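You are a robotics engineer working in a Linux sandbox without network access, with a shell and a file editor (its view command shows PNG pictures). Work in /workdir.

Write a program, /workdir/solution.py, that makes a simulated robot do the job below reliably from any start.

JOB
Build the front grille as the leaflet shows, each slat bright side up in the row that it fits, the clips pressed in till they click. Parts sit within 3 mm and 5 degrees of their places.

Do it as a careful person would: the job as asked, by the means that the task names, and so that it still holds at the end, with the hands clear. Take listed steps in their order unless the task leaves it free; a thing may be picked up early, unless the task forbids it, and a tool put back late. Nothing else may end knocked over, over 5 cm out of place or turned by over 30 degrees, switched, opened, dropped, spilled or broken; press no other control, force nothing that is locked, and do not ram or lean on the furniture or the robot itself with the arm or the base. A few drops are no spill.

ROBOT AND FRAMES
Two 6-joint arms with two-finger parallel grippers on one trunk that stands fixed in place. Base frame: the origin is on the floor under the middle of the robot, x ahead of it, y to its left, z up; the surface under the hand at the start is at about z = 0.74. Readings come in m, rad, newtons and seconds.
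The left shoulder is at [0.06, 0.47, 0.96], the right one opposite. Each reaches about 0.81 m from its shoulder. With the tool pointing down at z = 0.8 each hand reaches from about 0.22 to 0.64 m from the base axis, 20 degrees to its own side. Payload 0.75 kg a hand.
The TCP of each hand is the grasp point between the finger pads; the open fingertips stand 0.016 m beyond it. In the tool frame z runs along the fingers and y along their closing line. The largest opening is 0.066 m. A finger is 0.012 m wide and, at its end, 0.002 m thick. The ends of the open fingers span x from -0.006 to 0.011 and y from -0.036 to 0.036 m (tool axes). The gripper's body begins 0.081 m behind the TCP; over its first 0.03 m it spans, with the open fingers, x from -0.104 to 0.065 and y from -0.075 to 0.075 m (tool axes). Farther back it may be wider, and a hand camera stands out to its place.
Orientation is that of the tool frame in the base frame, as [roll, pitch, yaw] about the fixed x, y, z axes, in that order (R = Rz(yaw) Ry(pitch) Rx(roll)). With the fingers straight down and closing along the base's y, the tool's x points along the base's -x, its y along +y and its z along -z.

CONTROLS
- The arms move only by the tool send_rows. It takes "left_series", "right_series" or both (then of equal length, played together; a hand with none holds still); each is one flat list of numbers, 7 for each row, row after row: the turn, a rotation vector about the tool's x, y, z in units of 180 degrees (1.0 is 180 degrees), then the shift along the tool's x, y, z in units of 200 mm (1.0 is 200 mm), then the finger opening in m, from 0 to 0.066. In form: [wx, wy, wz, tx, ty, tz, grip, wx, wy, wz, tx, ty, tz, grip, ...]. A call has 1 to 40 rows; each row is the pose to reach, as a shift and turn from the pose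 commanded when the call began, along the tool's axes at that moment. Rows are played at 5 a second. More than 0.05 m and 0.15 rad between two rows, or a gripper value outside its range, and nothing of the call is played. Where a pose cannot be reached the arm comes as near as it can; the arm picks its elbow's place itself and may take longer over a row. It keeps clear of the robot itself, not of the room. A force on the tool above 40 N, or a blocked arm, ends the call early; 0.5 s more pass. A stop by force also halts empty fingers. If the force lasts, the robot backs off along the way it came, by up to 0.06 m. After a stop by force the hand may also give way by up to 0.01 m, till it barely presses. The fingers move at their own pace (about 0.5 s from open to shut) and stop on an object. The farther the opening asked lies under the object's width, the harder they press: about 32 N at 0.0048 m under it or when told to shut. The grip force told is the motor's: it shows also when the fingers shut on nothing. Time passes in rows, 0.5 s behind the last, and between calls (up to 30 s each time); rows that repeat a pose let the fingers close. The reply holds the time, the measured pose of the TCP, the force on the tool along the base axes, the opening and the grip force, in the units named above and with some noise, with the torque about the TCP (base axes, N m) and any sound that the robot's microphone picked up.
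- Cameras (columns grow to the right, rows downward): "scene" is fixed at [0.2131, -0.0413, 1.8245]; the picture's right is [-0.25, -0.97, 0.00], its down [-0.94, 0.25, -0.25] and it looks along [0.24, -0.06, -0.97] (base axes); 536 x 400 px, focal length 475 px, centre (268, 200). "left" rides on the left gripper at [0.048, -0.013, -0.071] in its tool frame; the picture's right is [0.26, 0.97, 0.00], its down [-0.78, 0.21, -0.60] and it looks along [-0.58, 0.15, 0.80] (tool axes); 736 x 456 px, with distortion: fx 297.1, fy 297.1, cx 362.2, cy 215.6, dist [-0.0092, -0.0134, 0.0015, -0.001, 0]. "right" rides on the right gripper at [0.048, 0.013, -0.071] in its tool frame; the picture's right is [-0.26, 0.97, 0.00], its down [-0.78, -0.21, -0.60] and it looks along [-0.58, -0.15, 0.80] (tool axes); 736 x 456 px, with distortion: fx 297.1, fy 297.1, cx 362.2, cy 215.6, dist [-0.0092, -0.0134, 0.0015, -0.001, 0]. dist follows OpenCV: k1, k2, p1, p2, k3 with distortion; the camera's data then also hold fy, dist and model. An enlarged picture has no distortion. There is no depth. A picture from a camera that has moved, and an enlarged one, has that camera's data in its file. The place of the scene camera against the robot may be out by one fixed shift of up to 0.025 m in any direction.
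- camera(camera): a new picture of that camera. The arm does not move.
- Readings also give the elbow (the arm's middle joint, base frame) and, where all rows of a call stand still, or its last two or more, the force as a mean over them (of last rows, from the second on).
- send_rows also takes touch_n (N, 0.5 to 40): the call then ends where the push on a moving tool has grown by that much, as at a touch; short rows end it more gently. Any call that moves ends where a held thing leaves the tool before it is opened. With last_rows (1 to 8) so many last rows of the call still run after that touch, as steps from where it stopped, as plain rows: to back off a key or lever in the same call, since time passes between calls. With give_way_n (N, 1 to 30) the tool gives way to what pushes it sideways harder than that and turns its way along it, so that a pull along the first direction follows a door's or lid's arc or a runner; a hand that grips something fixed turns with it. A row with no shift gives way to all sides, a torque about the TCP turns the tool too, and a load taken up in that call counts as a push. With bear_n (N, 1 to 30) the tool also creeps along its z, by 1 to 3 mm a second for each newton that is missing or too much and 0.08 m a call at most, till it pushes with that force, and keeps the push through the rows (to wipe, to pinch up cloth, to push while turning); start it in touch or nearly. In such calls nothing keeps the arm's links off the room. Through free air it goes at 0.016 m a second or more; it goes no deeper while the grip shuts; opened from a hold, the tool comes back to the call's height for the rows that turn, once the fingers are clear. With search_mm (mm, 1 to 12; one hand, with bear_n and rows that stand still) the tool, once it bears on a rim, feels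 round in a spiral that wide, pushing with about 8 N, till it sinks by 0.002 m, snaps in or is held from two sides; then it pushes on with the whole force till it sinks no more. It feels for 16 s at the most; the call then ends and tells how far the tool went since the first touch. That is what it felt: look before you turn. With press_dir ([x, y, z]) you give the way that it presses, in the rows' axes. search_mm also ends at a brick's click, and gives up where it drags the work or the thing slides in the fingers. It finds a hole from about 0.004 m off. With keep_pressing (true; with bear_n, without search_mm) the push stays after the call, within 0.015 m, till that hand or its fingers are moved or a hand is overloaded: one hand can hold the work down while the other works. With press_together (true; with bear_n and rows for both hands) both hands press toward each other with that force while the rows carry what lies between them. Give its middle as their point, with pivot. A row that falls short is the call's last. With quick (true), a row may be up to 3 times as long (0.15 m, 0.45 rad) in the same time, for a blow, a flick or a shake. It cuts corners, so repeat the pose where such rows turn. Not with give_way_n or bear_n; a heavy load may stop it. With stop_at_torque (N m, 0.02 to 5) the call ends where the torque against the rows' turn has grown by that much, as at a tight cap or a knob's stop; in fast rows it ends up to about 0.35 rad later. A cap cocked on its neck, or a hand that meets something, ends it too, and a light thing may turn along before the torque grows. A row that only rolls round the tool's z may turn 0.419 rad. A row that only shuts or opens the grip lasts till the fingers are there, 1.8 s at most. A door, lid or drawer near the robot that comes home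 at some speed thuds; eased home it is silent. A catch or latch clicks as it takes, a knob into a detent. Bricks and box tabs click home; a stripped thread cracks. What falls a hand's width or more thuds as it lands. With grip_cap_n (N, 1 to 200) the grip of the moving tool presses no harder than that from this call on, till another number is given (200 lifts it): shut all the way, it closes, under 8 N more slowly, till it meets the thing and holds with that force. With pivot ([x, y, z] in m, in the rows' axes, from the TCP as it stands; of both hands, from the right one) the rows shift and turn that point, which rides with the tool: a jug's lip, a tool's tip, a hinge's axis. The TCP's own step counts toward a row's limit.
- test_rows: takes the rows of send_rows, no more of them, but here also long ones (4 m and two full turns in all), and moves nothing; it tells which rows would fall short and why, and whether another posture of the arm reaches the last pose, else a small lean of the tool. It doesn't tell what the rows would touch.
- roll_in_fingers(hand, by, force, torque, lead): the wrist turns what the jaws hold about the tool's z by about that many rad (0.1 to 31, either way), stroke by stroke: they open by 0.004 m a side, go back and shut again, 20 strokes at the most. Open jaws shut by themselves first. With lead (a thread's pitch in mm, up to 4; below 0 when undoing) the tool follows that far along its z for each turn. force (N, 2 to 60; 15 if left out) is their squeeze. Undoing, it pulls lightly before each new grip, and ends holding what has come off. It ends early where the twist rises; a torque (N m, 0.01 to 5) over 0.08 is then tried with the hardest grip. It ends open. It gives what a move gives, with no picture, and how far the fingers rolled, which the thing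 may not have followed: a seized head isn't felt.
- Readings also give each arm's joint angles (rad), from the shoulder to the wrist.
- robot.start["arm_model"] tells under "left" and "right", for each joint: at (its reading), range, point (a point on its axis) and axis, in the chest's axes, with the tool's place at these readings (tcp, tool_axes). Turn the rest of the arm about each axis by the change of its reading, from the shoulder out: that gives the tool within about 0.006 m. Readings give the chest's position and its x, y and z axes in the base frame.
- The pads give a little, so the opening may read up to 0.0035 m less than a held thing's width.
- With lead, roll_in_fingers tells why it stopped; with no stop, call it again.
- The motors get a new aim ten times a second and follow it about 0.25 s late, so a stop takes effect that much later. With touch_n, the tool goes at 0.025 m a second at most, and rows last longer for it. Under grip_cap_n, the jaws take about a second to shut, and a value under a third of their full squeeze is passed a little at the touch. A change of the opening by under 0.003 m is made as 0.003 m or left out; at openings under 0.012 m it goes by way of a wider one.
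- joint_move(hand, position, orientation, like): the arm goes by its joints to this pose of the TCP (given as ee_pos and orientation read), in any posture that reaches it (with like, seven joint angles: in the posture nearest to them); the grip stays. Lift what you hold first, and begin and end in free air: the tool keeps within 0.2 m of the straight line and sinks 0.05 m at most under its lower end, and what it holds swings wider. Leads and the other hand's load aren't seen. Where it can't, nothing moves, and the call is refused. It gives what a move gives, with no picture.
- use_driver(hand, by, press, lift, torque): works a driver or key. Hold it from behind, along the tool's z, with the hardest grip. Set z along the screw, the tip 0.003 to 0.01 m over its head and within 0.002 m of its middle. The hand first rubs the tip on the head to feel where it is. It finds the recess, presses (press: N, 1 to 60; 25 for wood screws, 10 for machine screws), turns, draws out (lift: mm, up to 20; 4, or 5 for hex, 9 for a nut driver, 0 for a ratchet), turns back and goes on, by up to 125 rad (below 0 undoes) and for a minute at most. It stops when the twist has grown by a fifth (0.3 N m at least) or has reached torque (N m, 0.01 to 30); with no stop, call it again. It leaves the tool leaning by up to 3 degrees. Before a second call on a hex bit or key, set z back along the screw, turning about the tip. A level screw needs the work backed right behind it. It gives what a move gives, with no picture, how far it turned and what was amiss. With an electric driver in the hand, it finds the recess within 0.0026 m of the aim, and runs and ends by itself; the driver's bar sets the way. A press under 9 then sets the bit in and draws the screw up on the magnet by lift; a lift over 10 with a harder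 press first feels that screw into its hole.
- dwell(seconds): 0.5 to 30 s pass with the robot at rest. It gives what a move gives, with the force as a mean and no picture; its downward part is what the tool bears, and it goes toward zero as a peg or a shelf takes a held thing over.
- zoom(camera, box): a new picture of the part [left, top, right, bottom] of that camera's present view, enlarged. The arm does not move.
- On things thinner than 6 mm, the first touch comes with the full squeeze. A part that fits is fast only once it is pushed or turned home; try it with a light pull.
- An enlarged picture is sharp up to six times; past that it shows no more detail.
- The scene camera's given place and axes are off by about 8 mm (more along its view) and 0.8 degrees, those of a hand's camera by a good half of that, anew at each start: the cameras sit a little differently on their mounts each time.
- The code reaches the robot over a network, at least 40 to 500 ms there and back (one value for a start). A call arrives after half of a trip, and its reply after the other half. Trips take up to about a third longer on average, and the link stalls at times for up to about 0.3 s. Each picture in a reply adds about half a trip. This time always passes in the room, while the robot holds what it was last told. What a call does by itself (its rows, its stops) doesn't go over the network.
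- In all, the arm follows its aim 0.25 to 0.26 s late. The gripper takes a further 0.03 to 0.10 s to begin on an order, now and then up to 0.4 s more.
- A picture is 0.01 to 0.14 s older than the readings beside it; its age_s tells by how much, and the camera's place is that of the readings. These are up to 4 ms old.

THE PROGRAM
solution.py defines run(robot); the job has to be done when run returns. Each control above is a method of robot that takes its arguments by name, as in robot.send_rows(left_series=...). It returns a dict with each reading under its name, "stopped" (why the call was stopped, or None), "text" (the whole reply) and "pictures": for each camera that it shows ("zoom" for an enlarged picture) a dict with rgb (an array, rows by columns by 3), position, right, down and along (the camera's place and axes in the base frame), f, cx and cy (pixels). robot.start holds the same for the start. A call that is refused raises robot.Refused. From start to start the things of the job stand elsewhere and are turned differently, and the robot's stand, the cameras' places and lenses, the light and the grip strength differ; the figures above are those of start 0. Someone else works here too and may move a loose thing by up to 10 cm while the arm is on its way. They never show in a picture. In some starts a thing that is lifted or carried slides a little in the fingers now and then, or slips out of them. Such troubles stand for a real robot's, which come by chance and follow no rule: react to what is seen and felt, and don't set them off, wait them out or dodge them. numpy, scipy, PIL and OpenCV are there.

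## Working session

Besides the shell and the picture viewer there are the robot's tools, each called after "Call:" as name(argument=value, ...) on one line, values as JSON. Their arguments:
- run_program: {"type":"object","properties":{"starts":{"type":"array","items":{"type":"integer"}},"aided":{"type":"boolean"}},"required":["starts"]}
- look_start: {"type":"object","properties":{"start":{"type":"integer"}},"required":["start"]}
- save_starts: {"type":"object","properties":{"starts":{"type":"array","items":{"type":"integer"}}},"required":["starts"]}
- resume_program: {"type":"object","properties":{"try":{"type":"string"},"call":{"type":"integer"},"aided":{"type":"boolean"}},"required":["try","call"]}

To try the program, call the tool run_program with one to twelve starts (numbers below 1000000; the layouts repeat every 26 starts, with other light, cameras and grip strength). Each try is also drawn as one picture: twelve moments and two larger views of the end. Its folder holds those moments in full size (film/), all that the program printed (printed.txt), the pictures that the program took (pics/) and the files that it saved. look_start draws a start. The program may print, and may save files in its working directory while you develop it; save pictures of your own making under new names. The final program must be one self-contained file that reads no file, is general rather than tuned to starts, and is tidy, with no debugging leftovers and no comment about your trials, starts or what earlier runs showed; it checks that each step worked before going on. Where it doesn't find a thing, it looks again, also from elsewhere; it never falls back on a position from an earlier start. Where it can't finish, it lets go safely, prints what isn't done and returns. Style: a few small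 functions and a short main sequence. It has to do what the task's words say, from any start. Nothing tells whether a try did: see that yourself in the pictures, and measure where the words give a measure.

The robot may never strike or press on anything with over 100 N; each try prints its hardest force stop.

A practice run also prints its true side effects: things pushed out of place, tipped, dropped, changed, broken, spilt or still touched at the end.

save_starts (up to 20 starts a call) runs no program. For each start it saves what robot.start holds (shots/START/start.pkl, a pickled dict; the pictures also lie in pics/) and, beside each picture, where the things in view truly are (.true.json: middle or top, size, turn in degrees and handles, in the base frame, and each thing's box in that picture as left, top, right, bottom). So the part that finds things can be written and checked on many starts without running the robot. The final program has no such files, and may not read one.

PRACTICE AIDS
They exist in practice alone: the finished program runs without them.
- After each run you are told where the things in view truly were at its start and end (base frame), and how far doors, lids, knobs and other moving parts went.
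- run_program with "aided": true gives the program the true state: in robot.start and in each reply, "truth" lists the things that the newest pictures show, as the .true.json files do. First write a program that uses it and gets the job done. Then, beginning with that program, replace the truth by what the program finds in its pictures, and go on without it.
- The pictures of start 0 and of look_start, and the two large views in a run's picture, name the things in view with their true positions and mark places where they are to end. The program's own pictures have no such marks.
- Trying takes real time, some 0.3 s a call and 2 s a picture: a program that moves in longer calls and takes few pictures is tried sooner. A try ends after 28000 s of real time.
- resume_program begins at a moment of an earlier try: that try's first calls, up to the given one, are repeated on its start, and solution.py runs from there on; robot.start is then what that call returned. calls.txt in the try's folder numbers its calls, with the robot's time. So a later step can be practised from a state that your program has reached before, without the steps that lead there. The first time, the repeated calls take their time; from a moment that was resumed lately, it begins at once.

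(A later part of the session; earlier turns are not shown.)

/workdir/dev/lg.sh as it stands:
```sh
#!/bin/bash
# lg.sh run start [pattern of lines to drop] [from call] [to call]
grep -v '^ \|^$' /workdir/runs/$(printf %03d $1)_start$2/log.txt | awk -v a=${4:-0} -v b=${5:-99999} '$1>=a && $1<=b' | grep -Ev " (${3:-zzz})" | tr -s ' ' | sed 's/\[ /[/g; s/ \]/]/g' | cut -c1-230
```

Call:
run_program(starts=[51,48,29,41,43,49,37,39], aided=true)

```text
start 51: the program ran to its end; ended at 956 s after 446 calls; force stops 0; side effects: none; picture: runs/037_start51/film.png
truly, at the start (base frame, m): grille frame middle [0.415, 0.0, 0.755], turned -95.0 degrees; shortest grille slat middle [0.451, 0.328, 0.76], turned -7.0 degrees; short grille slat middle [0.465, 0.447, 0.76], turned -7.0 degrees; medium grille slat middle [0.446, 0.288, 0.76], turned -7.0 degrees; long grille slat middle [0.456, 0.368, 0.76], turned -7.0 degrees; longest grille slat middle [0.46, 0.407, 0.76], turned -7.0 degrees; grille surround middle [0.541, -0.427, 0.747], turned 168.0 degrees; push clip middle [0.542, 0.104, 0.747], turned -71.0 degrees; push clip middle [0.584, 0.035, 0.752], turned 20.0 degrees; push clip middle [0.58, -0.063, 0.766], turned -85.0 degrees; push clip middle [0.599, -0.195, 0.747], turned 76.0 degrees; slat rest middle [0.456, 0.368, 0.746], turned -7.0 degrees; clip stand middle [0.578, -0.035, 0.757], turned -85.0 degrees; leaflet middle [0.781, 0.064, 0.873], turned -86.0 degrees
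truly, at the end (base frame, m): grille frame middle [0.416, -0.001, 0.755], turned -95.0 degrees; shortest grille slat middle [0.362, 0.004, 0.756], turned -94.0 degrees; short grille slat middle [0.389, 0.001, 0.756], turned -94.0 degrees; medium grille slat middle [0.416, -0.001, 0.756], turned -95.0 degrees; long grille slat middle [0.443, -0.004, 0.756], turned -95.0 degrees; longest grille slat middle [0.47, -0.005, 0.756], turned 85.0 degrees; grille surround middle [0.415, -0.002, 0.772], turned -95.0 degrees; push clip middle [0.543, 0.103, 0.747], turned -74.0 degrees; push clip middle [0.607, 0.023, 0.747], turned -77.0 degrees; push clip middle [0.535, -0.368, 0.747], turned -142.0 degrees; push clip middle [0.597, -0.194, 0.747], turned 121.0 degrees; clip stand middle [0.56, 0.104, 0.766], turned -93.0 degrees; slat rest middle [0.455, 0.368, 0.746], turned -7.0 degrees; leaflet middle [0.781, 0.064, 0.873], turned -86.0 degrees
NOT DONE the left arm was stopped: stopped in row 12 (left hand): the held thing left the tool; the commanded pose is now the measured one

start 48: the program ran to its end; ended at 1793 s after 938 calls; force stops 0; side effects: none; picture: runs/037_start48/film.png
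truly, at the start (base frame, m): grille frame middle [0.394, 0.003, 0.755], turned -80.0 degrees; shortest grille slat middle [0.459, 0.306, 0.76], turned -5.0 degrees; short grille slat middle [0.472, 0.478, 0.748], turned -177.0 degrees; medium grille slat middle [0.455, 0.266, 0.76], turned -5.0 degrees; long grille slat middle [0.462, 0.346, 0.76], turned -5.0 degrees; longest grille slat middle [0.465, 0.385, 0.76], turned -5.0 degrees; grille surround middle [0.435, -0.425, 0.747], turned 27.0 degrees; push clip middle [0.565, 0.085, 0.747], turned 14.0 degrees; push clip middle [0.603, -0.051, 0.766], turned -98.0 degrees; push clip middle [0.595, -0.106, 0.766], turned -98.0 degrees; push clip middle [0.604, -0.178, 0.749], turned -92.0 degrees; slat rest middle [0.462, 0.346, 0.746], turned -5.0 degrees; clip stand middle [0.599, -0.079, 0.757], turned -98.0 degrees
truly, at the end (base frame, m): grille frame middle [0.394, 0.002, 0.755], turned -80.0 degrees; shortest grille slat middle [0.341, -0.006, 0.756], turned -80.0 degrees; short grille slat middle [0.368, -0.003, 0.756], turned 100.0 degrees; medium grille slat middle [0.394, 0.002, 0.756], turned -80.0 degrees; long grille slat middle [0.421, 0.007, 0.756], turned -80.0 degrees; longest grille slat middle [0.448, 0.011, 0.756], turned -81.0 degrees; grille surround middle [0.394, 0.002, 0.772], turned -80.0 degrees; push clip middle [0.503, -0.134, 0.771], turned 7.0 degrees; push clip middle [0.329, -0.125, 0.771], turned 94.0 degrees; push clip middle [0.291, 0.101, 0.771], turned -58.0 degrees; push clip middle [0.453, 0.166, 0.771], turned -60.0 degrees
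NOT DONE clip 1 is not in place

start 29: the program ran to its end; ended at 1662 s after 774 calls; force stops 2, the hardest at 48 N; side effects: none; picture: runs/037_start29/film.png
truly, at the start (base frame, m): grille frame middle [0.438, -0.104, 0.755], turned -99.0 degrees; shortest grille slat middle [0.49, 0.185, 0.76], turned 0.0 degrees; short grille slat middle [0.489, 0.404, 0.748], turned 26.0 degrees; medium grille slat middle [0.49, 0.145, 0.76], turned 0.0 degrees; long grille slat middle [0.49, 0.225, 0.76], turned 0.0 degrees; longest grille slat middle [0.49, 0.265, 0.76], turned 0.0 degrees; grille surround middle [0.575, -0.546, 0.747], turned -11.0 degrees; push clip middle [0.64, 0.028, 0.747], turned -10.0 degrees; push clip middle [0.617, -0.162, 0.766], turned -82.0 degrees; push clip middle [0.598, -0.204, 0.75], turned -129.0 degrees; push clip middle [0.616, -0.273, 0.752], turned 54.0 degrees; slat rest middle [0.49, 0.225, 0.746], turned 0.0 degrees; clip stand middle [0.621, -0.189, 0.757], turned -82.0 degrees
truly, at the end (base frame, m): grille frame middle [0.44, -0.101, 0.755], turned -99.0 degrees; shortest grille slat middle [0.386, -0.092, 0.756], turned -99.0 degrees; short grille slat middle [0.413, -0.097, 0.756], turned 81.0 degrees; medium grille slat middle [0.44, -0.101, 0.756], turned -99.0 degrees; long grille slat middle [0.466, -0.106, 0.756], turned -99.0 degrees; longest grille slat middle [0.493, -0.11, 0.756], turned -99.0 degrees; grille surround middle [0.44, -0.101, 0.772], turned -99.0 degrees; push clip middle [0.675, 0.001, 0.747], turned 163.0 degrees; push clip middle [0.499, -0.265, 0.771], turned -77.0 degrees; push clip middle [0.596, -0.205, 0.75], turned -136.0 degrees; push clip middle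 [0.374, 0.025, 0.771], turned -137.0 degrees; clip stand middle [0.619, -0.19, 0.757], turned -82.0 degrees; leaflet middle [0.823, -0.089, 0.873], turned -99.0 degrees; slat rest middle [0.495, 0.225, 0.746], turned 1.0 degrees
NOT DONE clip 3 is not in place

start 41: the program ran to its end; ended at 1064 s after 596 calls; force stops 0; side effects: none; picture: runs/037_start41/film.png
truly, at the start (base frame, m): grille frame middle [0.398, 0.036, 0.755], turned -96.0 degrees; shortest grille slat middle [0.504, 0.347, 0.76], turned -8.0 degrees; short grille slat middle [0.555, 0.499, 0.755], turned 7.0 degrees; medium grille slat middle [0.499, 0.307, 0.76], turned -8.0 degrees; long grille slat middle [0.51, 0.387, 0.76], turned -8.0 degrees; longest grille slat middle [0.515, 0.426, 0.76], turned -8.0 degrees; grille surround middle [0.492, -0.413, 0.747], turned -47.0 degrees; push clip middle [0.587, 0.217, 0.747], turned 15.0 degrees; push clip middle [0.589, 0.096, 0.766], turned -95.0 degrees; push clip middle [0.584, 0.041, 0.766], turned -95.0 degrees; push clip middle [0.558, -0.036, 0.749], turned 9.0 degrees; slat rest middle [0.51, 0.387, 0.746], turned -8.0 degrees; clip stand middle [0.587, 0.069, 0.757], turned -95.0 degrees
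truly, at the end (base frame, m): grille frame middle [0.399, 0.035, 0.755], turned -96.0 degrees; shortest grille slat middle [0.504, 0.347, 0.76], turned -8.0 degrees; short grille slat middle [0.555, 0.499, 0.755], turned 7.0 degrees; medium grille slat middle [0.499, 0.307, 0.76], turned -8.0 degrees; long grille slat middle [0.51, 0.387, 0.76], turned -8.0 degrees; longest grille slat middle [0.453, 0.029, 0.756], turned -96.0 degrees; grille surround middle [0.492, -0.413, 0.747], turned -47.0 degrees; push clip middle [0.587, 0.217, 0.747], turned 15.0 degrees; push clip middle [0.589, 0.096, 0.766], turned -95.0 degrees; push clip middle [0.584, 0.041, 0.766], turned -95.0 degrees; push clip middle [0.558, -0.036, 0.749], turned 9.0 degrees; clip stand middle [0.587, 0.069, 0.757], turned -95.0 degrees; leaflet middle [0.814, 0.009, 0.873], turned -89.0 degrees
NOT DONE slat 1 is not in place

start 43: the program ran to its end; ended at 1494 s after 730 calls; force stops 0; side effects: none; picture: runs/037_start43/film.png
truly, at the start (base frame, m): grille frame middle [0.454, -0.096, 0.755], turned -92.0 degrees; shortest grille slat middle [0.428, 0.221, 0.76], turned -14.0 degrees; short grille slat middle [0.484, 0.388, 0.745], turned -1.0 degrees; medium grille slat middle [0.418, 0.182, 0.76], turned -14.0 degrees; long grille slat middle [0.437, 0.26, 0.76], turned -14.0 degrees; longest grille slat middle [0.447, 0.299, 0.76], turned -14.0 degrees; grille surround middle [0.468, -0.546, 0.747], turned 101.0 degrees; push clip middle [0.644, 0.076, 0.747], turned 3.0 degrees; push clip middle [0.62, -0.098, 0.766], turned -96.0 degrees; push clip middle [0.615, -0.153, 0.766], turned -96.0 degrees; push clip middle [0.612, -0.236, 0.749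], turned -9.0 degrees; clip stand middle [0.617, -0.126, 0.757], turned -96.0 degrees; slat rest middle [0.437, 0.26, 0.746], turned -14.0 degrees
truly, at the end (base frame, m): grille frame middle [0.457, -0.096, 0.755], turned -91.0 degrees; shortest grille slat middle [0.403, -0.094, 0.756], turned 89.0 degrees; short grille slat middle [0.43, -0.095, 0.756], turned -91.0 degrees; medium grille slat middle [0.457, -0.095, 0.756], turned -91.0 degrees; long grille slat middle [0.484, -0.097, 0.756], turned 89.0 degrees; longest grille slat middle [0.511, -0.097, 0.756], turned 89.0 degrees; grille surround middle [0.457, -0.095, 0.772], turned -91.0 degrees; push clip middle [0.546, 0.054, 0.771], turned 73.0 degrees; push clip middle [0.538, -0.249, 0.771], turned -109.0 degrees; push clip middle [0.375, 0.021, 0.771], turned -79.0 degrees; push clip middle [0.369, -0.208, 0.771], turned -136.0 degrees

start 49: the program ran to its end; ended at 3950 s after 2239 calls; force stops 6, the hardest at 60 N; side effects: none; picture: runs/037_start49/film.png
truly, at the start (base frame, m): grille frame middle [0.399, -0.071, 0.755], turned -94.0 degrees; shortest grille slat middle [0.505, 0.248, 0.76], turned 21.0 degrees; short grille slat middle [0.518, 0.434, 0.748], turned -180.0 degrees; medium grille slat middle [0.519, 0.211, 0.76], turned 21.0 degrees; long grille slat middle [0.553, 0.308, 0.76], turned -158.0 degrees; longest grille slat middle [0.476, 0.323, 0.76], turned 21.0 degrees; grille surround middle [0.538, -0.495, 0.747], turned 15.0 degrees; push clip middle [0.63, -0.12, 0.749], turned -135.0 degrees; push clip middle [0.621, -0.192, 0.747], turned -122.0 degrees; clip stand middle [0.599, -0.018, 0.757], turned -70.0 degrees
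truly, at the end (base frame, m): grille frame middle [0.4, -0.081, 0.755], turned -95.0 degrees; shortest grille slat middle [0.346, -0.076, 0.756], turned -95.0 degrees; short grille slat middle [0.373, -0.078, 0.756], turned -95.0 degrees; medium grille slat middle [0.4, -0.08, 0.756], turned -95.0 degrees; long grille slat middle [0.426, -0.083, 0.756], turned 85.0 degrees; longest grille slat middle [0.454, -0.086, 0.756], turned 85.0 degrees; grille surround middle [0.4, -0.081, 0.772], turned -95.0 degrees; push clip middle [0.472, -0.239, 0.771], turned -141.0 degrees
NOT DONE clip 4 is not in place

start 37: the program ran to its end; ended at 1735 s after 931 calls; force stops 0; side effects: none; picture: runs/037_start37/film.png
truly, at the start (base frame, m): grille frame middle [0.405, -0.167, 0.755], turned -95.0 degrees; shortest grille slat middle [0.448, 0.176, 0.76], turned -15.0 degrees; short grille slat middle [0.48, 0.292, 0.76], turned -15.0 degrees; medium grille slat middle [0.438, 0.137, 0.76], turned -15.0 degrees; long grille slat middle [0.459, 0.214, 0.76], turned -15.0 degrees; longest grille slat middle [0.469, 0.253, 0.76], turned -15.0 degrees; grille surround middle [0.554, -0.559, 0.747], turned 6.0 degrees; push clip middle [0.569, -0.054, 0.747], turned -52.0 degrees; push clip middle [0.605, -0.174, 0.752], turned 130.0 degrees; push clip middle [0.604, -0.229, 0.766], turned -77.0 degrees; push clip middle [0.631, -0.259, 0.752], turned 130.0 degrees; slat rest middle [0.459, 0.214, 0.746], turned -15.0 degrees; clip stand middle [0.598, -0.203, 0.757], turned -77.0 degrees
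truly, at the end (base frame, m): grille frame middle [0.408, -0.164, 0.755], turned -95.0 degrees; shortest grille slat middle [0.354, -0.159, 0.756], turned -95.0 degrees; short grille slat middle [0.38, -0.162, 0.756], turned 85.0 degrees; medium grille slat middle [0.407, -0.165, 0.756], turned 85.0 degrees; long grille slat middle [0.434, -0.167, 0.756], turned -95.0 degrees; longest grille slat middle [0.461, -0.17, 0.756], turned -95.0 degrees; grille surround middle [0.408, -0.164, 0.772], turned -95.0 degrees; push clip middle [0.313, -0.27, 0.771], turned 107.0 degrees; push clip middle [0.479, -0.323, 0.771], turned -162.0 degrees; push clip middle [0.333, -0.043, 0.771], turned -42.0 degrees; push clip middle [0.506, -0.021, 0.771], turned -168.0 degrees

start 39: the program ran to its end; ended at 1816 s after 827 calls; force stops 0; side effects: none; picture: runs/037_start39/film.png
truly, at the start (base frame, m): grille frame middle [0.414, 0.022, 0.755], turned 77.0 degrees; shortest grille slat middle [0.49, 0.385, 0.76], turned 0.0 degrees; short grille slat middle [0.49, 0.505, 0.76], turned 0.0 degrees; medium grille slat middle [0.49, 0.345, 0.76], turned 0.0 degrees; long grille slat middle [0.49, 0.425, 0.76], turned 0.0 degrees; longest grille slat middle [0.49, 0.465, 0.76], turned 0.0 degrees; grille surround middle [0.475, -0.321, 0.747], turned -172.0 degrees; push clip middle [0.604, 0.241, 0.747], turned -50.0 degrees; push clip middle [0.62, 0.127, 0.766], turned -90.0 degrees; push clip middle [0.618, 0.057, 0.752], turned 7.0 degrees; push clip middle [0.609, -0.03, 0.747], turned 60.0 degrees; slat rest middle [0.49, 0.425, 0.746], turned 0.0 degrees; clip stand middle [0.62, 0.1, 0.757], turned -90.0 degrees
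truly, at the end (base frame, m): grille frame middle [0.417, 0.025, 0.755], turned 77.0 degrees; shortest grille slat middle [0.47, 0.013, 0.756], turned 77.0 degrees; short grille slat middle [0.444, 0.019, 0.756], turned -103.0 degrees; medium grille slat middle [0.417, 0.024, 0.756], turned -103.0 degrees; long grille slat middle [0.39, 0.03, 0.756], turned -103.0 degrees; longest grille slat middle [0.364, 0.036, 0.756], turned -103.0 degrees; grille surround middle [0.417, 0.025, 0.772], turned 77.0 degrees; push clip middle [0.368, 0.191, 0.771], turned -49.0 degrees; push clip middle [0.301, -0.104, 0.771], turned -117.0 degrees; push clip middle [0.72, 0.059, 0.747], turned -139.0 degrees; push clip middle [0.475, -0.106, 0.771], turned 139.0 degrees; clip stand middle [0.635, 0.095, 0.757], turned -86.0 degrees; leaflet middle [0.844, 0.1, 0.873], turned -90.0 degrees; slat rest middle [0.49, 0.425, 0.746], turned 0.0 degrees
NOT DONE clip 4 is not in place
```

```bash
cd /workdir && python3 dev/sm.py 37
```

```text
29 3 | s1@88 p16/1 p14/1 p4/0 | s2@151 p16/1 p14/1 p7/0 | s3@213 p10/0 p6/0 | s4@263 p8/0 p7/0 | s5@311 p6/0 STOP(the force on the tool passed its) T(the fingers did not get hold of the p) | s5'@342 p7/0 STOP(the force on the tool passed its) T(the fingers did not get hold of the p) | s5''@373 p9/0 p4/0 | S@427 p1/0 p1/0 | c1@469 p1/0 p1/0 click | c2@549 p20/0 T(the fingers did not get hold of the p) | c2'@589 p4/0 p1/0 click | c3@672 T(the part lies where no hand can take) | c3'@689 T(the part lies where no hand can take) | c3''@706 T(the part lies where no hand can take) | c3'''@723 T(the part lies where no hand can take) | c3''''@740 T(the part lies where no hand can take) | c3'''''@757 T(the part lies where no hand can take)
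    NOT DONE clip 3 is not in place
37 11 | s1@88 p18/1 p17/1 p4/0 | s1'@149 p4/0 p1/0 | s2@191 p16/1 p14/1 p4/0 | s3@252 p16/1 p14/1 p7/0 | s3'@312 p2/0 p0/0 | s4@364 p18/1 p15/1 p4/0 | s5@424 p9/0 p5/0 | S@473 p0/0 p0/0 | c1@515 p0/0 p0/0 click | c2@589 p18/1 p10/1 p1/0 click | c3@686 p19/2 p16/2 p8/1 p0/0 click | c4@789 p19/0 p4/0 click
    
39 13 | s1@89 p0/0 p1/0 | s2@137 p0/0 p1/0 | s2'@184 p3/0 p1/0 | s3@228 p1/0 p0/0 | s4@275 p2/0 p2/0 | s5@322 p3/0 p3/0 | S@379 p1/0 p1/0 | c1@422 p2/0 p1/0 click | c2@503 p16/0 T(the fingers did not get hold of the p) | c2'@539 p14/0 T(the fingers did not get hold of the p) | c2''@577 p4/0 p1/0 click | c3@646 p4/0 p2/0 click | c4@719 T(the part lies where no hand can take) | c4'@737 T(the part lies where no hand can take) | c4''@755 T(the part lies where no hand can take) | c4'''@773 T(the part lies where no hand can take) | c4''''@791 T(the part lies where no hand can take) | c4'''''@809 T(the part lies where no hand can take)
    NOT DONE clip 4 is not in place
41 15 | s1@88 p2/0 p1/0 | s1'@136 T(the slat is nowhere to be seen) | s1''@228 T(the slat is nowhere to be seen) | s1'''@320 T(the slat is nowhere to be seen) | s1''''@412 T(the slat is nowhere to be seen) | s1'''''@504 T(the slat is nowhere to be seen)
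    NOT DONE slat 1 is not in place
43 17 | s1@88 p17/1 p15/1 p3/0 | s2@154 p17/1 p15/1 p5/0 | s3@224 p10/0 p7/0 | s4@272 p10/1 p8/1 p1/0 | s5@337 p6/0 p4/0 | S@385 p0/0 p0/0 | c1@437 p1/0 p1/0 click | c2@519 p3/0 p1/0 click | c3@589 p10/0 p4/0 click | c4@661 p8/0 p5/0 click
    
48 22 | s1@88 p2/0 p2/0 | s2@137 p2/0 p1/0 | s3@185 p2/0 p1/0 | s4@233 p1/0 p1/0 | s5@281 p0/0 p0/0 | S@329 p1/0 p1/0 | c1@372 p2/0 p1/0 click | c1'@442 p4/0 p1/0 click | c1''@507 p12/1 p8/1 p0/0 p0/0 click | c1'''@602 p13/1 p8/1 p0/0 click | c1''''@681 T(no clip is to be seen) | c1'''''@799 T(no clip is to be seen)
    NOT DONE clip 1 is not in place
49 23 FRAME MOVED | s1@245 p8/0 p4/0 | s1'@303 p3/0 p1/0 | s2@350 p8/0 T(the fingers did not get hold of the p) | s2'@410 p8/0 T(the fingers did not get hold of the p) | s2''@458 p11/0 p4/0 | s3@519 p6/0 p5/0 | s4@584 p5/0 STOP(the force on the tool passed its) STOP(the force on the tool passed its) STOP(the force on the tool passed its) T(the fingers did not get hold of the p) | s4'@615 p5/0 STOP(the force on the tool passed its) STOP(the force on the tool passed its) STOP(the force on the tool passed its) T(the fingers did not get hold of the p) | s4''@646 p5/0 p4/0 | s5@694 p3/0 p2/0 | S@742 p1/0 p1/0 | c1@784 p9/0 p4/0 click | c2@855 p10/1 p8/1 STOP(the held thing left the tool; th) T(the right arm was stopped: stopped in) | c2'@907 p4/0 p1/0 STOP(the held thing left the tool; th) T(the left arm was stopped: stopped in) | c2''@999 p12/1 p10/1 p1/0 click | c3@1105 p11/1 T(the fingers did not get hold of the p) | c3'@1225 p12/1 p8/1 p0/0 click | c4@1404 T(no clip is to be seen) | c4'@1543 T(no clip is to be seen) | c4''@1678 T(no clip is to be seen) | c4'''@1814 T(no clip is to be seen) | c4''''@1952 T(no clip is to be seen) | c4'''''@2100 T(no clip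 is to be seen)
    NOT DONE clip 4 is not in place
51 25 | s1@89 p4/0 p4/0 | s2@137 p3/0 p2/0 | s3@184 p2/0 p4/0 | s4@241 p1/0 p1/0 | s5@288 p0/0 p0/0 | S@335 p0/0 p0/0 | c1@378 p2/0 p1/0 STOP(the held thing left the tool; th) T(the right arm was stopped: stopped in) | c1'@415 p24/1 T(the clip is askew in the fingers) STOP(the held thing left the tool; th)
    NOT DONE the left arm was stopped: stopped in row 12 (left hand): the held thing left the tool; the commanded pose is now the measured one
```

```bash
cd /workdir && for a in "41 110 136" "48 415 442" "37 135 149" "37 295 312" "39 160 184" "49 280 303"; do set -- $a; echo "== $1"; dev/lg.sh 37 $1 'around|things|travel|settle|plan' $2 $3 | cut -c1-260; done
```

```text
== 41
110 closed left 8.9 10.0 [0.4 -1.1 0.7 3.6 0.9 -4.8]
127 low 6.3 2.5,1.8,17.8 -3.9,3.1,16.1 -4.0,-0.7,14.5 -1.2,1.1,13.2 1.9,2.2,10.4 -2.2,1.0,8.2 -3.9,-0.3,5.9 -1.7,1.2,6.6 2.9,2.2,7.1 0.6,1.7,7.1 -2.4,-0.5,6.4 -0.2,1.8,6.3
136 frame 0.75 [1. -0.9 -2.8]
136 shine 1.04 [5.7 4.9 4.3 3.8]
136 slat 333.2 0 17.5 -9.0
136 SEATED None
136 ===== slat 1 1
== 48
423 low -0.2 -2.5,0.5,0.3 -0.1,-1.5,-4.5 0.4,-1.4,-3.0 0.3,-1.4,-1.1 0.3,-1.4,-0.2 0.3,-1.3,-0.5 0.3,-1.3,-0.5 -0.0,-1.0,-0.1 -0.1,-0.9,0.2 -0.3,-0.4,-0.2 -0.3,-0.6,-0.6 -0.5,-0.4,0.2 -0.5,-0.6,-0.9 -0.5,-0.4,-0.4 -0.5,-0.3,-0.1 -
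435 press 10.0 [1. -0.1 -0.2] [-2.2, 4.6, 18.6] 1
442 surround 0.73 [0.4 -0.4 -0.3 11.2 -11.8 1.]
442 SEATED [-0.7 2.6 -0.3 -2.9]
442 ===== clip 1 1
== 37
140 low -2.6 3.0,1.9,16.7 -3.6,2.6,14.8 -3.2,-0.8,12.5 4.1,-1.5,11.8 4.5,-0.2,9.2 -2.5,2.7,6.6 -3.4,0.5,5.0 3.2,-2.0,3.8 1.4,-0.0,1.9 1.4,0.2,0.4 0.3,0.2,-2.1 -1.0,1.2,-2.6
149 frame 0.85 [0.1 -0.5 -0.]
149 shine 1.17 [5.8 5.2 4.6 4.9]
149 slat 326.9 0 32.0 73.4
149 SEATED [16.3 0.8 9. 0. -73.5 0.]
149 ===== slat 1 1
== 37
303 low -1.5 -1.4,-1.7,16.4 6.0,-1.7,13.9 5.6,1.8,12.8 -0.3,2.8,11.6 -1.5,-0.7,8.8 5.1,-1.9,6.1 6.2,0.9,5.7 -0.9,1.4,4.1 -2.4,-0.1,2.7 0.1,-0.2,-0.4 0.1,0.3,-1.5 0.2,0.3,-1.5
312 frame 0.84 [-0.3 1.5 -7.9]
312 shine 1.0 [5.7 5. 4.5 3.9]
312 slat 305.1 0 30.0 -45.9
312 SEATED [-4.3 0.6 7. -0.1 45.9 3.9]
312 ===== slat 3 1
== 39
175 low 7.2 -4.7,-2.6,18.9 1.0,-1.6,16.8 2.3,-0.1,15.8 -5.4,0.5,14.3 -7.4,-1.3,14.0 -3.1,-0.9,11.2 -0.9,0.3,10.7 -6.3,-0.2,7.3 -7.4,-0.9,7.1 -5.0,-1.0,7.4 -2.2,0.4,7.5 -7.8,-1.0,7.2
184 frame 0.8 [0.1 -0.1 0.1]
184 shine 1.02 [5.4 6.3 4.6 4.8]
184 slat 312.8 0 35.0 -70.3
184 SEATED [-4.5 -0.2 12. -0. 70.4 1.3]
184 ===== slat 2 1
== 49
293 low 11.4 1.4,-7.2,22.6 9.6,-6.7,17.7 11.4,-4.5,17.5 2.8,-1.9,16.9 0.2,-3.6,17.6 6.6,-3.2,11.6 8.7,-1.9,11.5 2.5,-1.9,11.6 1.0,-3.0,11.8 11.2,-2.0,11.4
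303 frame 0.87 [0.1 -8. -13.6]
303 shine 1.06 [5.1 5.1 4.5 3.9]
303 slat 327.2 0 31.5 -45.8
303 SEATED [-6.9 -2.8 8.5 -0.3 45.9 14.7]
303 ===== slat 1 1
```

```bash
cd /workdir && for a in "29 311 373" "49 0 245" "49 350 458" "49 584 646"; do set -- $a; echo "== $1"; dev/lg.sh 37 $1 'around|travel|shine' $2 $3 | cut -c1-200; done
```

```text
== 29
311 frame 0.99 [1. -1.7 -2.2]
311 slat 290.8 0 23.0 6.9
311 SEATED [-0.6 -0.2 0. 0. -6.9 1.4]
311 ===== slat 5 0
316 things 1.0 [-0.3 0.5 -0.7] [0.82 0.54 0.64]
322 slat 280.0 0 26.5 3.6
322 plan 5.9 l [2. 0. -4.6] 24 c0.8 0.022; l [2. 0. -4.6] 24 c5.1 0.019;
325 confirm 0.87 [-50.3 3. -33.2]
330 settle [0.8 1.2 -0.6 5.3 1.3 5.2]
331 STOP send_rows stopped in row 7 (left hand): the force on the tool passed its limit at 48 N (the readings are from after the stop); the commanded pose is now the measured one
331 miss [1.1 1.3 -20.7]
332 TROUBLE the fingers did not get hold of the part
342 frame 0.96 [0.1 0.2 -1.]
342 slat 303.1 -90.0 35.5 82.5
342 SEATED None
342 ===== slat 5 1
347 things 1.0 [-0.4 0.3 0.2] [0.82 0.53 0.64]
353 slat 278.8 0 27.5 3.6
353 plan 7.0 l [-34. 0. -4.9] 11 c2.1 0.022; l [-34. 0. -4.9] 11 c4.9 0.019;
356 confirm 0.83 [-61.4 4.5 -40.5]
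361 settle [-1.6 -2. -0.2 -6.9 -1.7 -2.7]
362 STOP send_rows stopped in row 6 (left hand): the force on the tool passed its limit at 44 N (the readings are from after the stop); the commanded pose is now the measured one
362 miss [-1.8 -1. -26.2]
363 TROUBLE the fingers did not get hold of the part
373 frame 0.97 [-0.3 -0.2 -0.7]
373 slat 304.1 90.0 34.0 92.1
373 SEATED None
373 ===== slat 5 2
== 49
6 things 0.33 [-0. -0. -0.1] [0.45 0.49 0.18]
78 things 0.33 [-0. 0. -0.] [0.46 0.49 0.18]
84 frame moved [59.9 -59.9 0. 0. 0. -1782.4]
84 things 0.71 [0. 0. 0.] [0.43 0.48 0.18]
157 things 0.71 [0. -0. -0.1] [0.43 0.49 0.18]
163 things 0.31 [-61.5 58.7 1786.9] [0.47 0.5 0.18]
235 things 0.32 [-61.5 58.7 1786.8] [0.47 0.52 0.18]
235 calibrated left 11 [1.3 1. 0.4 1.2 0.7 1.1 1.3 1.1 1.5 1. 1.3]
235 calibrated right 11 [0.9 0.4 0.9 0.9 0.9 1.1 0.6 1.3 1. 0.8 0.8]
240 fingers 1.0 [-0.1 0. 0.7 0.6 -1.5 -2.7]
245 fingers 1.0 [-0. 0. 0.4 -0.6 0.4 5.5]
245 ===== slat 1 0
== 49
350 frame 0.96 [0. 0.1 1.2]
350 slat 326.0 0 23.5 3.1
350 SEATED [-0.2 0.2 0.5 -0. -3.1 -1.2]
350 ===== slat 2 0
355 things 0.37 [74. 75.8 -1356.4] [0.47 0.5 0.32]
361 slat 302.0 0 27.5 -3.3
361 slat 278.8 0 27.0 0.0
367 slat 262.6 0 30.5 34.3
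367 slat 247.8 0 16.0 -32.3
367 slat 277.6 0 28.0 0.0
373 slat 291.2 0 14.5 -3.4
379 slat 313.6 0 27.5 -3.2
379 slat 278.2 0 32.5 32.4
379 plan 7.5 l [-33. 0. -4.6] 24 c2.1 0.022; l [-33. 0. -4.6] 24 c5.4 0.019;
382 confirm 0.79 [-19. -5.5 -18.4]
387 settle [0.9 -0.6 -0.5 -0.1 -6.5 2.]
388 miss [0.1 -1.3 -4.5]
392 settle [0.7 -0.2 0.5 0.6 0.8 3.1]
393 miss [0.4 1.1 -4.3]
397 settle [0.8 0.4 -0.5 4.1 1.9 2.7]
398 miss [0.2 0.4 -4.4]
399 closed left 17.0 10.0 [2.4 3.7 4.2 -6.1 6. -3.9]
401 TROUBLE the fingers did not get hold of the part
410 frame 0.88 [0.3 0. 1.2]
410 slat 336.4 90.0 34.5 80.3
410 SEATED None
410 ===== slat 2 1
415 things 0.37 [73.7 75.7 -1358.5] [0.47 0.51 0.32]
421 slat 303.2 0 26.5 3.3
421 slat 278.4 0 27.5 3.6
427 slat 267.6 0 24.0 -7.5
427 slat 278.4 0 27.5 3.6
433 slat 290.8 0 14.5 -3.4
439 slat 314.8 0 26.5 -3.2
439 slat 233.0 0 18.5 -64.4
439 plan 8.2 l [2.7 0. -4.2] 33 c2.4 0.022; l [2.7 0. -4.2] 33 c5.8 0.019;
442 confirm 0.74 [-32.2 -9.5 -30.6]
447 settle [1. -0.3 0.8 -3.7 -0.5 1.7]
448 miss [-1.2 2. -17.9]
449 TROUBLE the fingers did not get hold of the part
458 frame 0.96 [0.1 -0.1 0.9]
458 slat 338.0 90.0 33.0 65.1
458 SEATED None
458 ===== slat 2 2
== 49
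584 frame 0.92 [1. -2. 0.5]
584 slat 302.0 0 23.5 -3.3
584 SEATED [-0.6 -0.4 0.5 0. 3.3 0.]
584 ===== slat 4 0
589 things 0.37 [73.3 75.9 -1357.8] [0.47 0.5 0.53]
595 slat 291.2 0 14.5 -3.4
595 plan 4.8 l [-34. 0. -4.9] 11 c1.3 0.022; l [-34. 0. -4.9] 11 c3.5 0.019;
598 confirm 0.97 [-61.3 3.2 -40.9]
602 STOP send_rows stopped in row 7 (left hand): the force on the tool passed its limit at 40 N (the readings are from after the stop); the commanded pose is now the measured one
603 STOP send_rows stopped in row 7 (left hand): the force on the tool passed its limit at 41 N (the readings are from after the stop); the commanded pose is now the measured one
603 settle [-7. 2.1 -11.1 3.7 32.4 0.5]
604 STOP send_rows stopped in row 3 (left hand): the force on the tool passed its limit at 60 N (the readings are from after the stop); the commanded pose is now the measured one
604 miss [-6.9 2.2 -39.2]
605 TROUBLE the fingers did not get hold of the part
615 frame 0.88 [-0.3 -0.2 -1.6]
615 slat 314.8 -90.0 34.5 85.8
615 SEATED None
615 ===== slat 4 1
620 things 0.37 [73.6 76.1 -1356.2] [0.47 0.51 0.54]
626 slat 291.2 0 14.5 -3.4
626 plan 5.2 l [-34. 0. -4.9] 11 c1.7 0.022; l [-34. 0. -4.9] 11 c3.5 0.019;
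629 confirm 0.97 [-61. 3.8 -41.3]
633 STOP send_rows stopped in row 5 (left hand): the force on the tool passed its limit at 44 N (the readings are from after the stop); the commanded pose is now the measured one
634 STOP send_rows stopped in row 5 (left hand): the force on the tool passed its limit at 41 N (the readings are from after the stop); the commanded pose is now the measured one
634 settle [-6.4 0.1 -11.5 1.2 27.6 1.1]
635 STOP send_rows stopped in row 3 (left hand): the force on the tool passed its limit at 54 N (the readings are from after the stop); the commanded pose is now the measured one
635 miss [-6.4 -0.1 -39.5]
636 TROUBLE the fingers did not get hold of the part
646 frame 0.83 [0.3 -0.2 -0.6]
646 slat 313.6 -90.0 33.0 70.1
646 SEATED None
646 ===== slat 4 2
```

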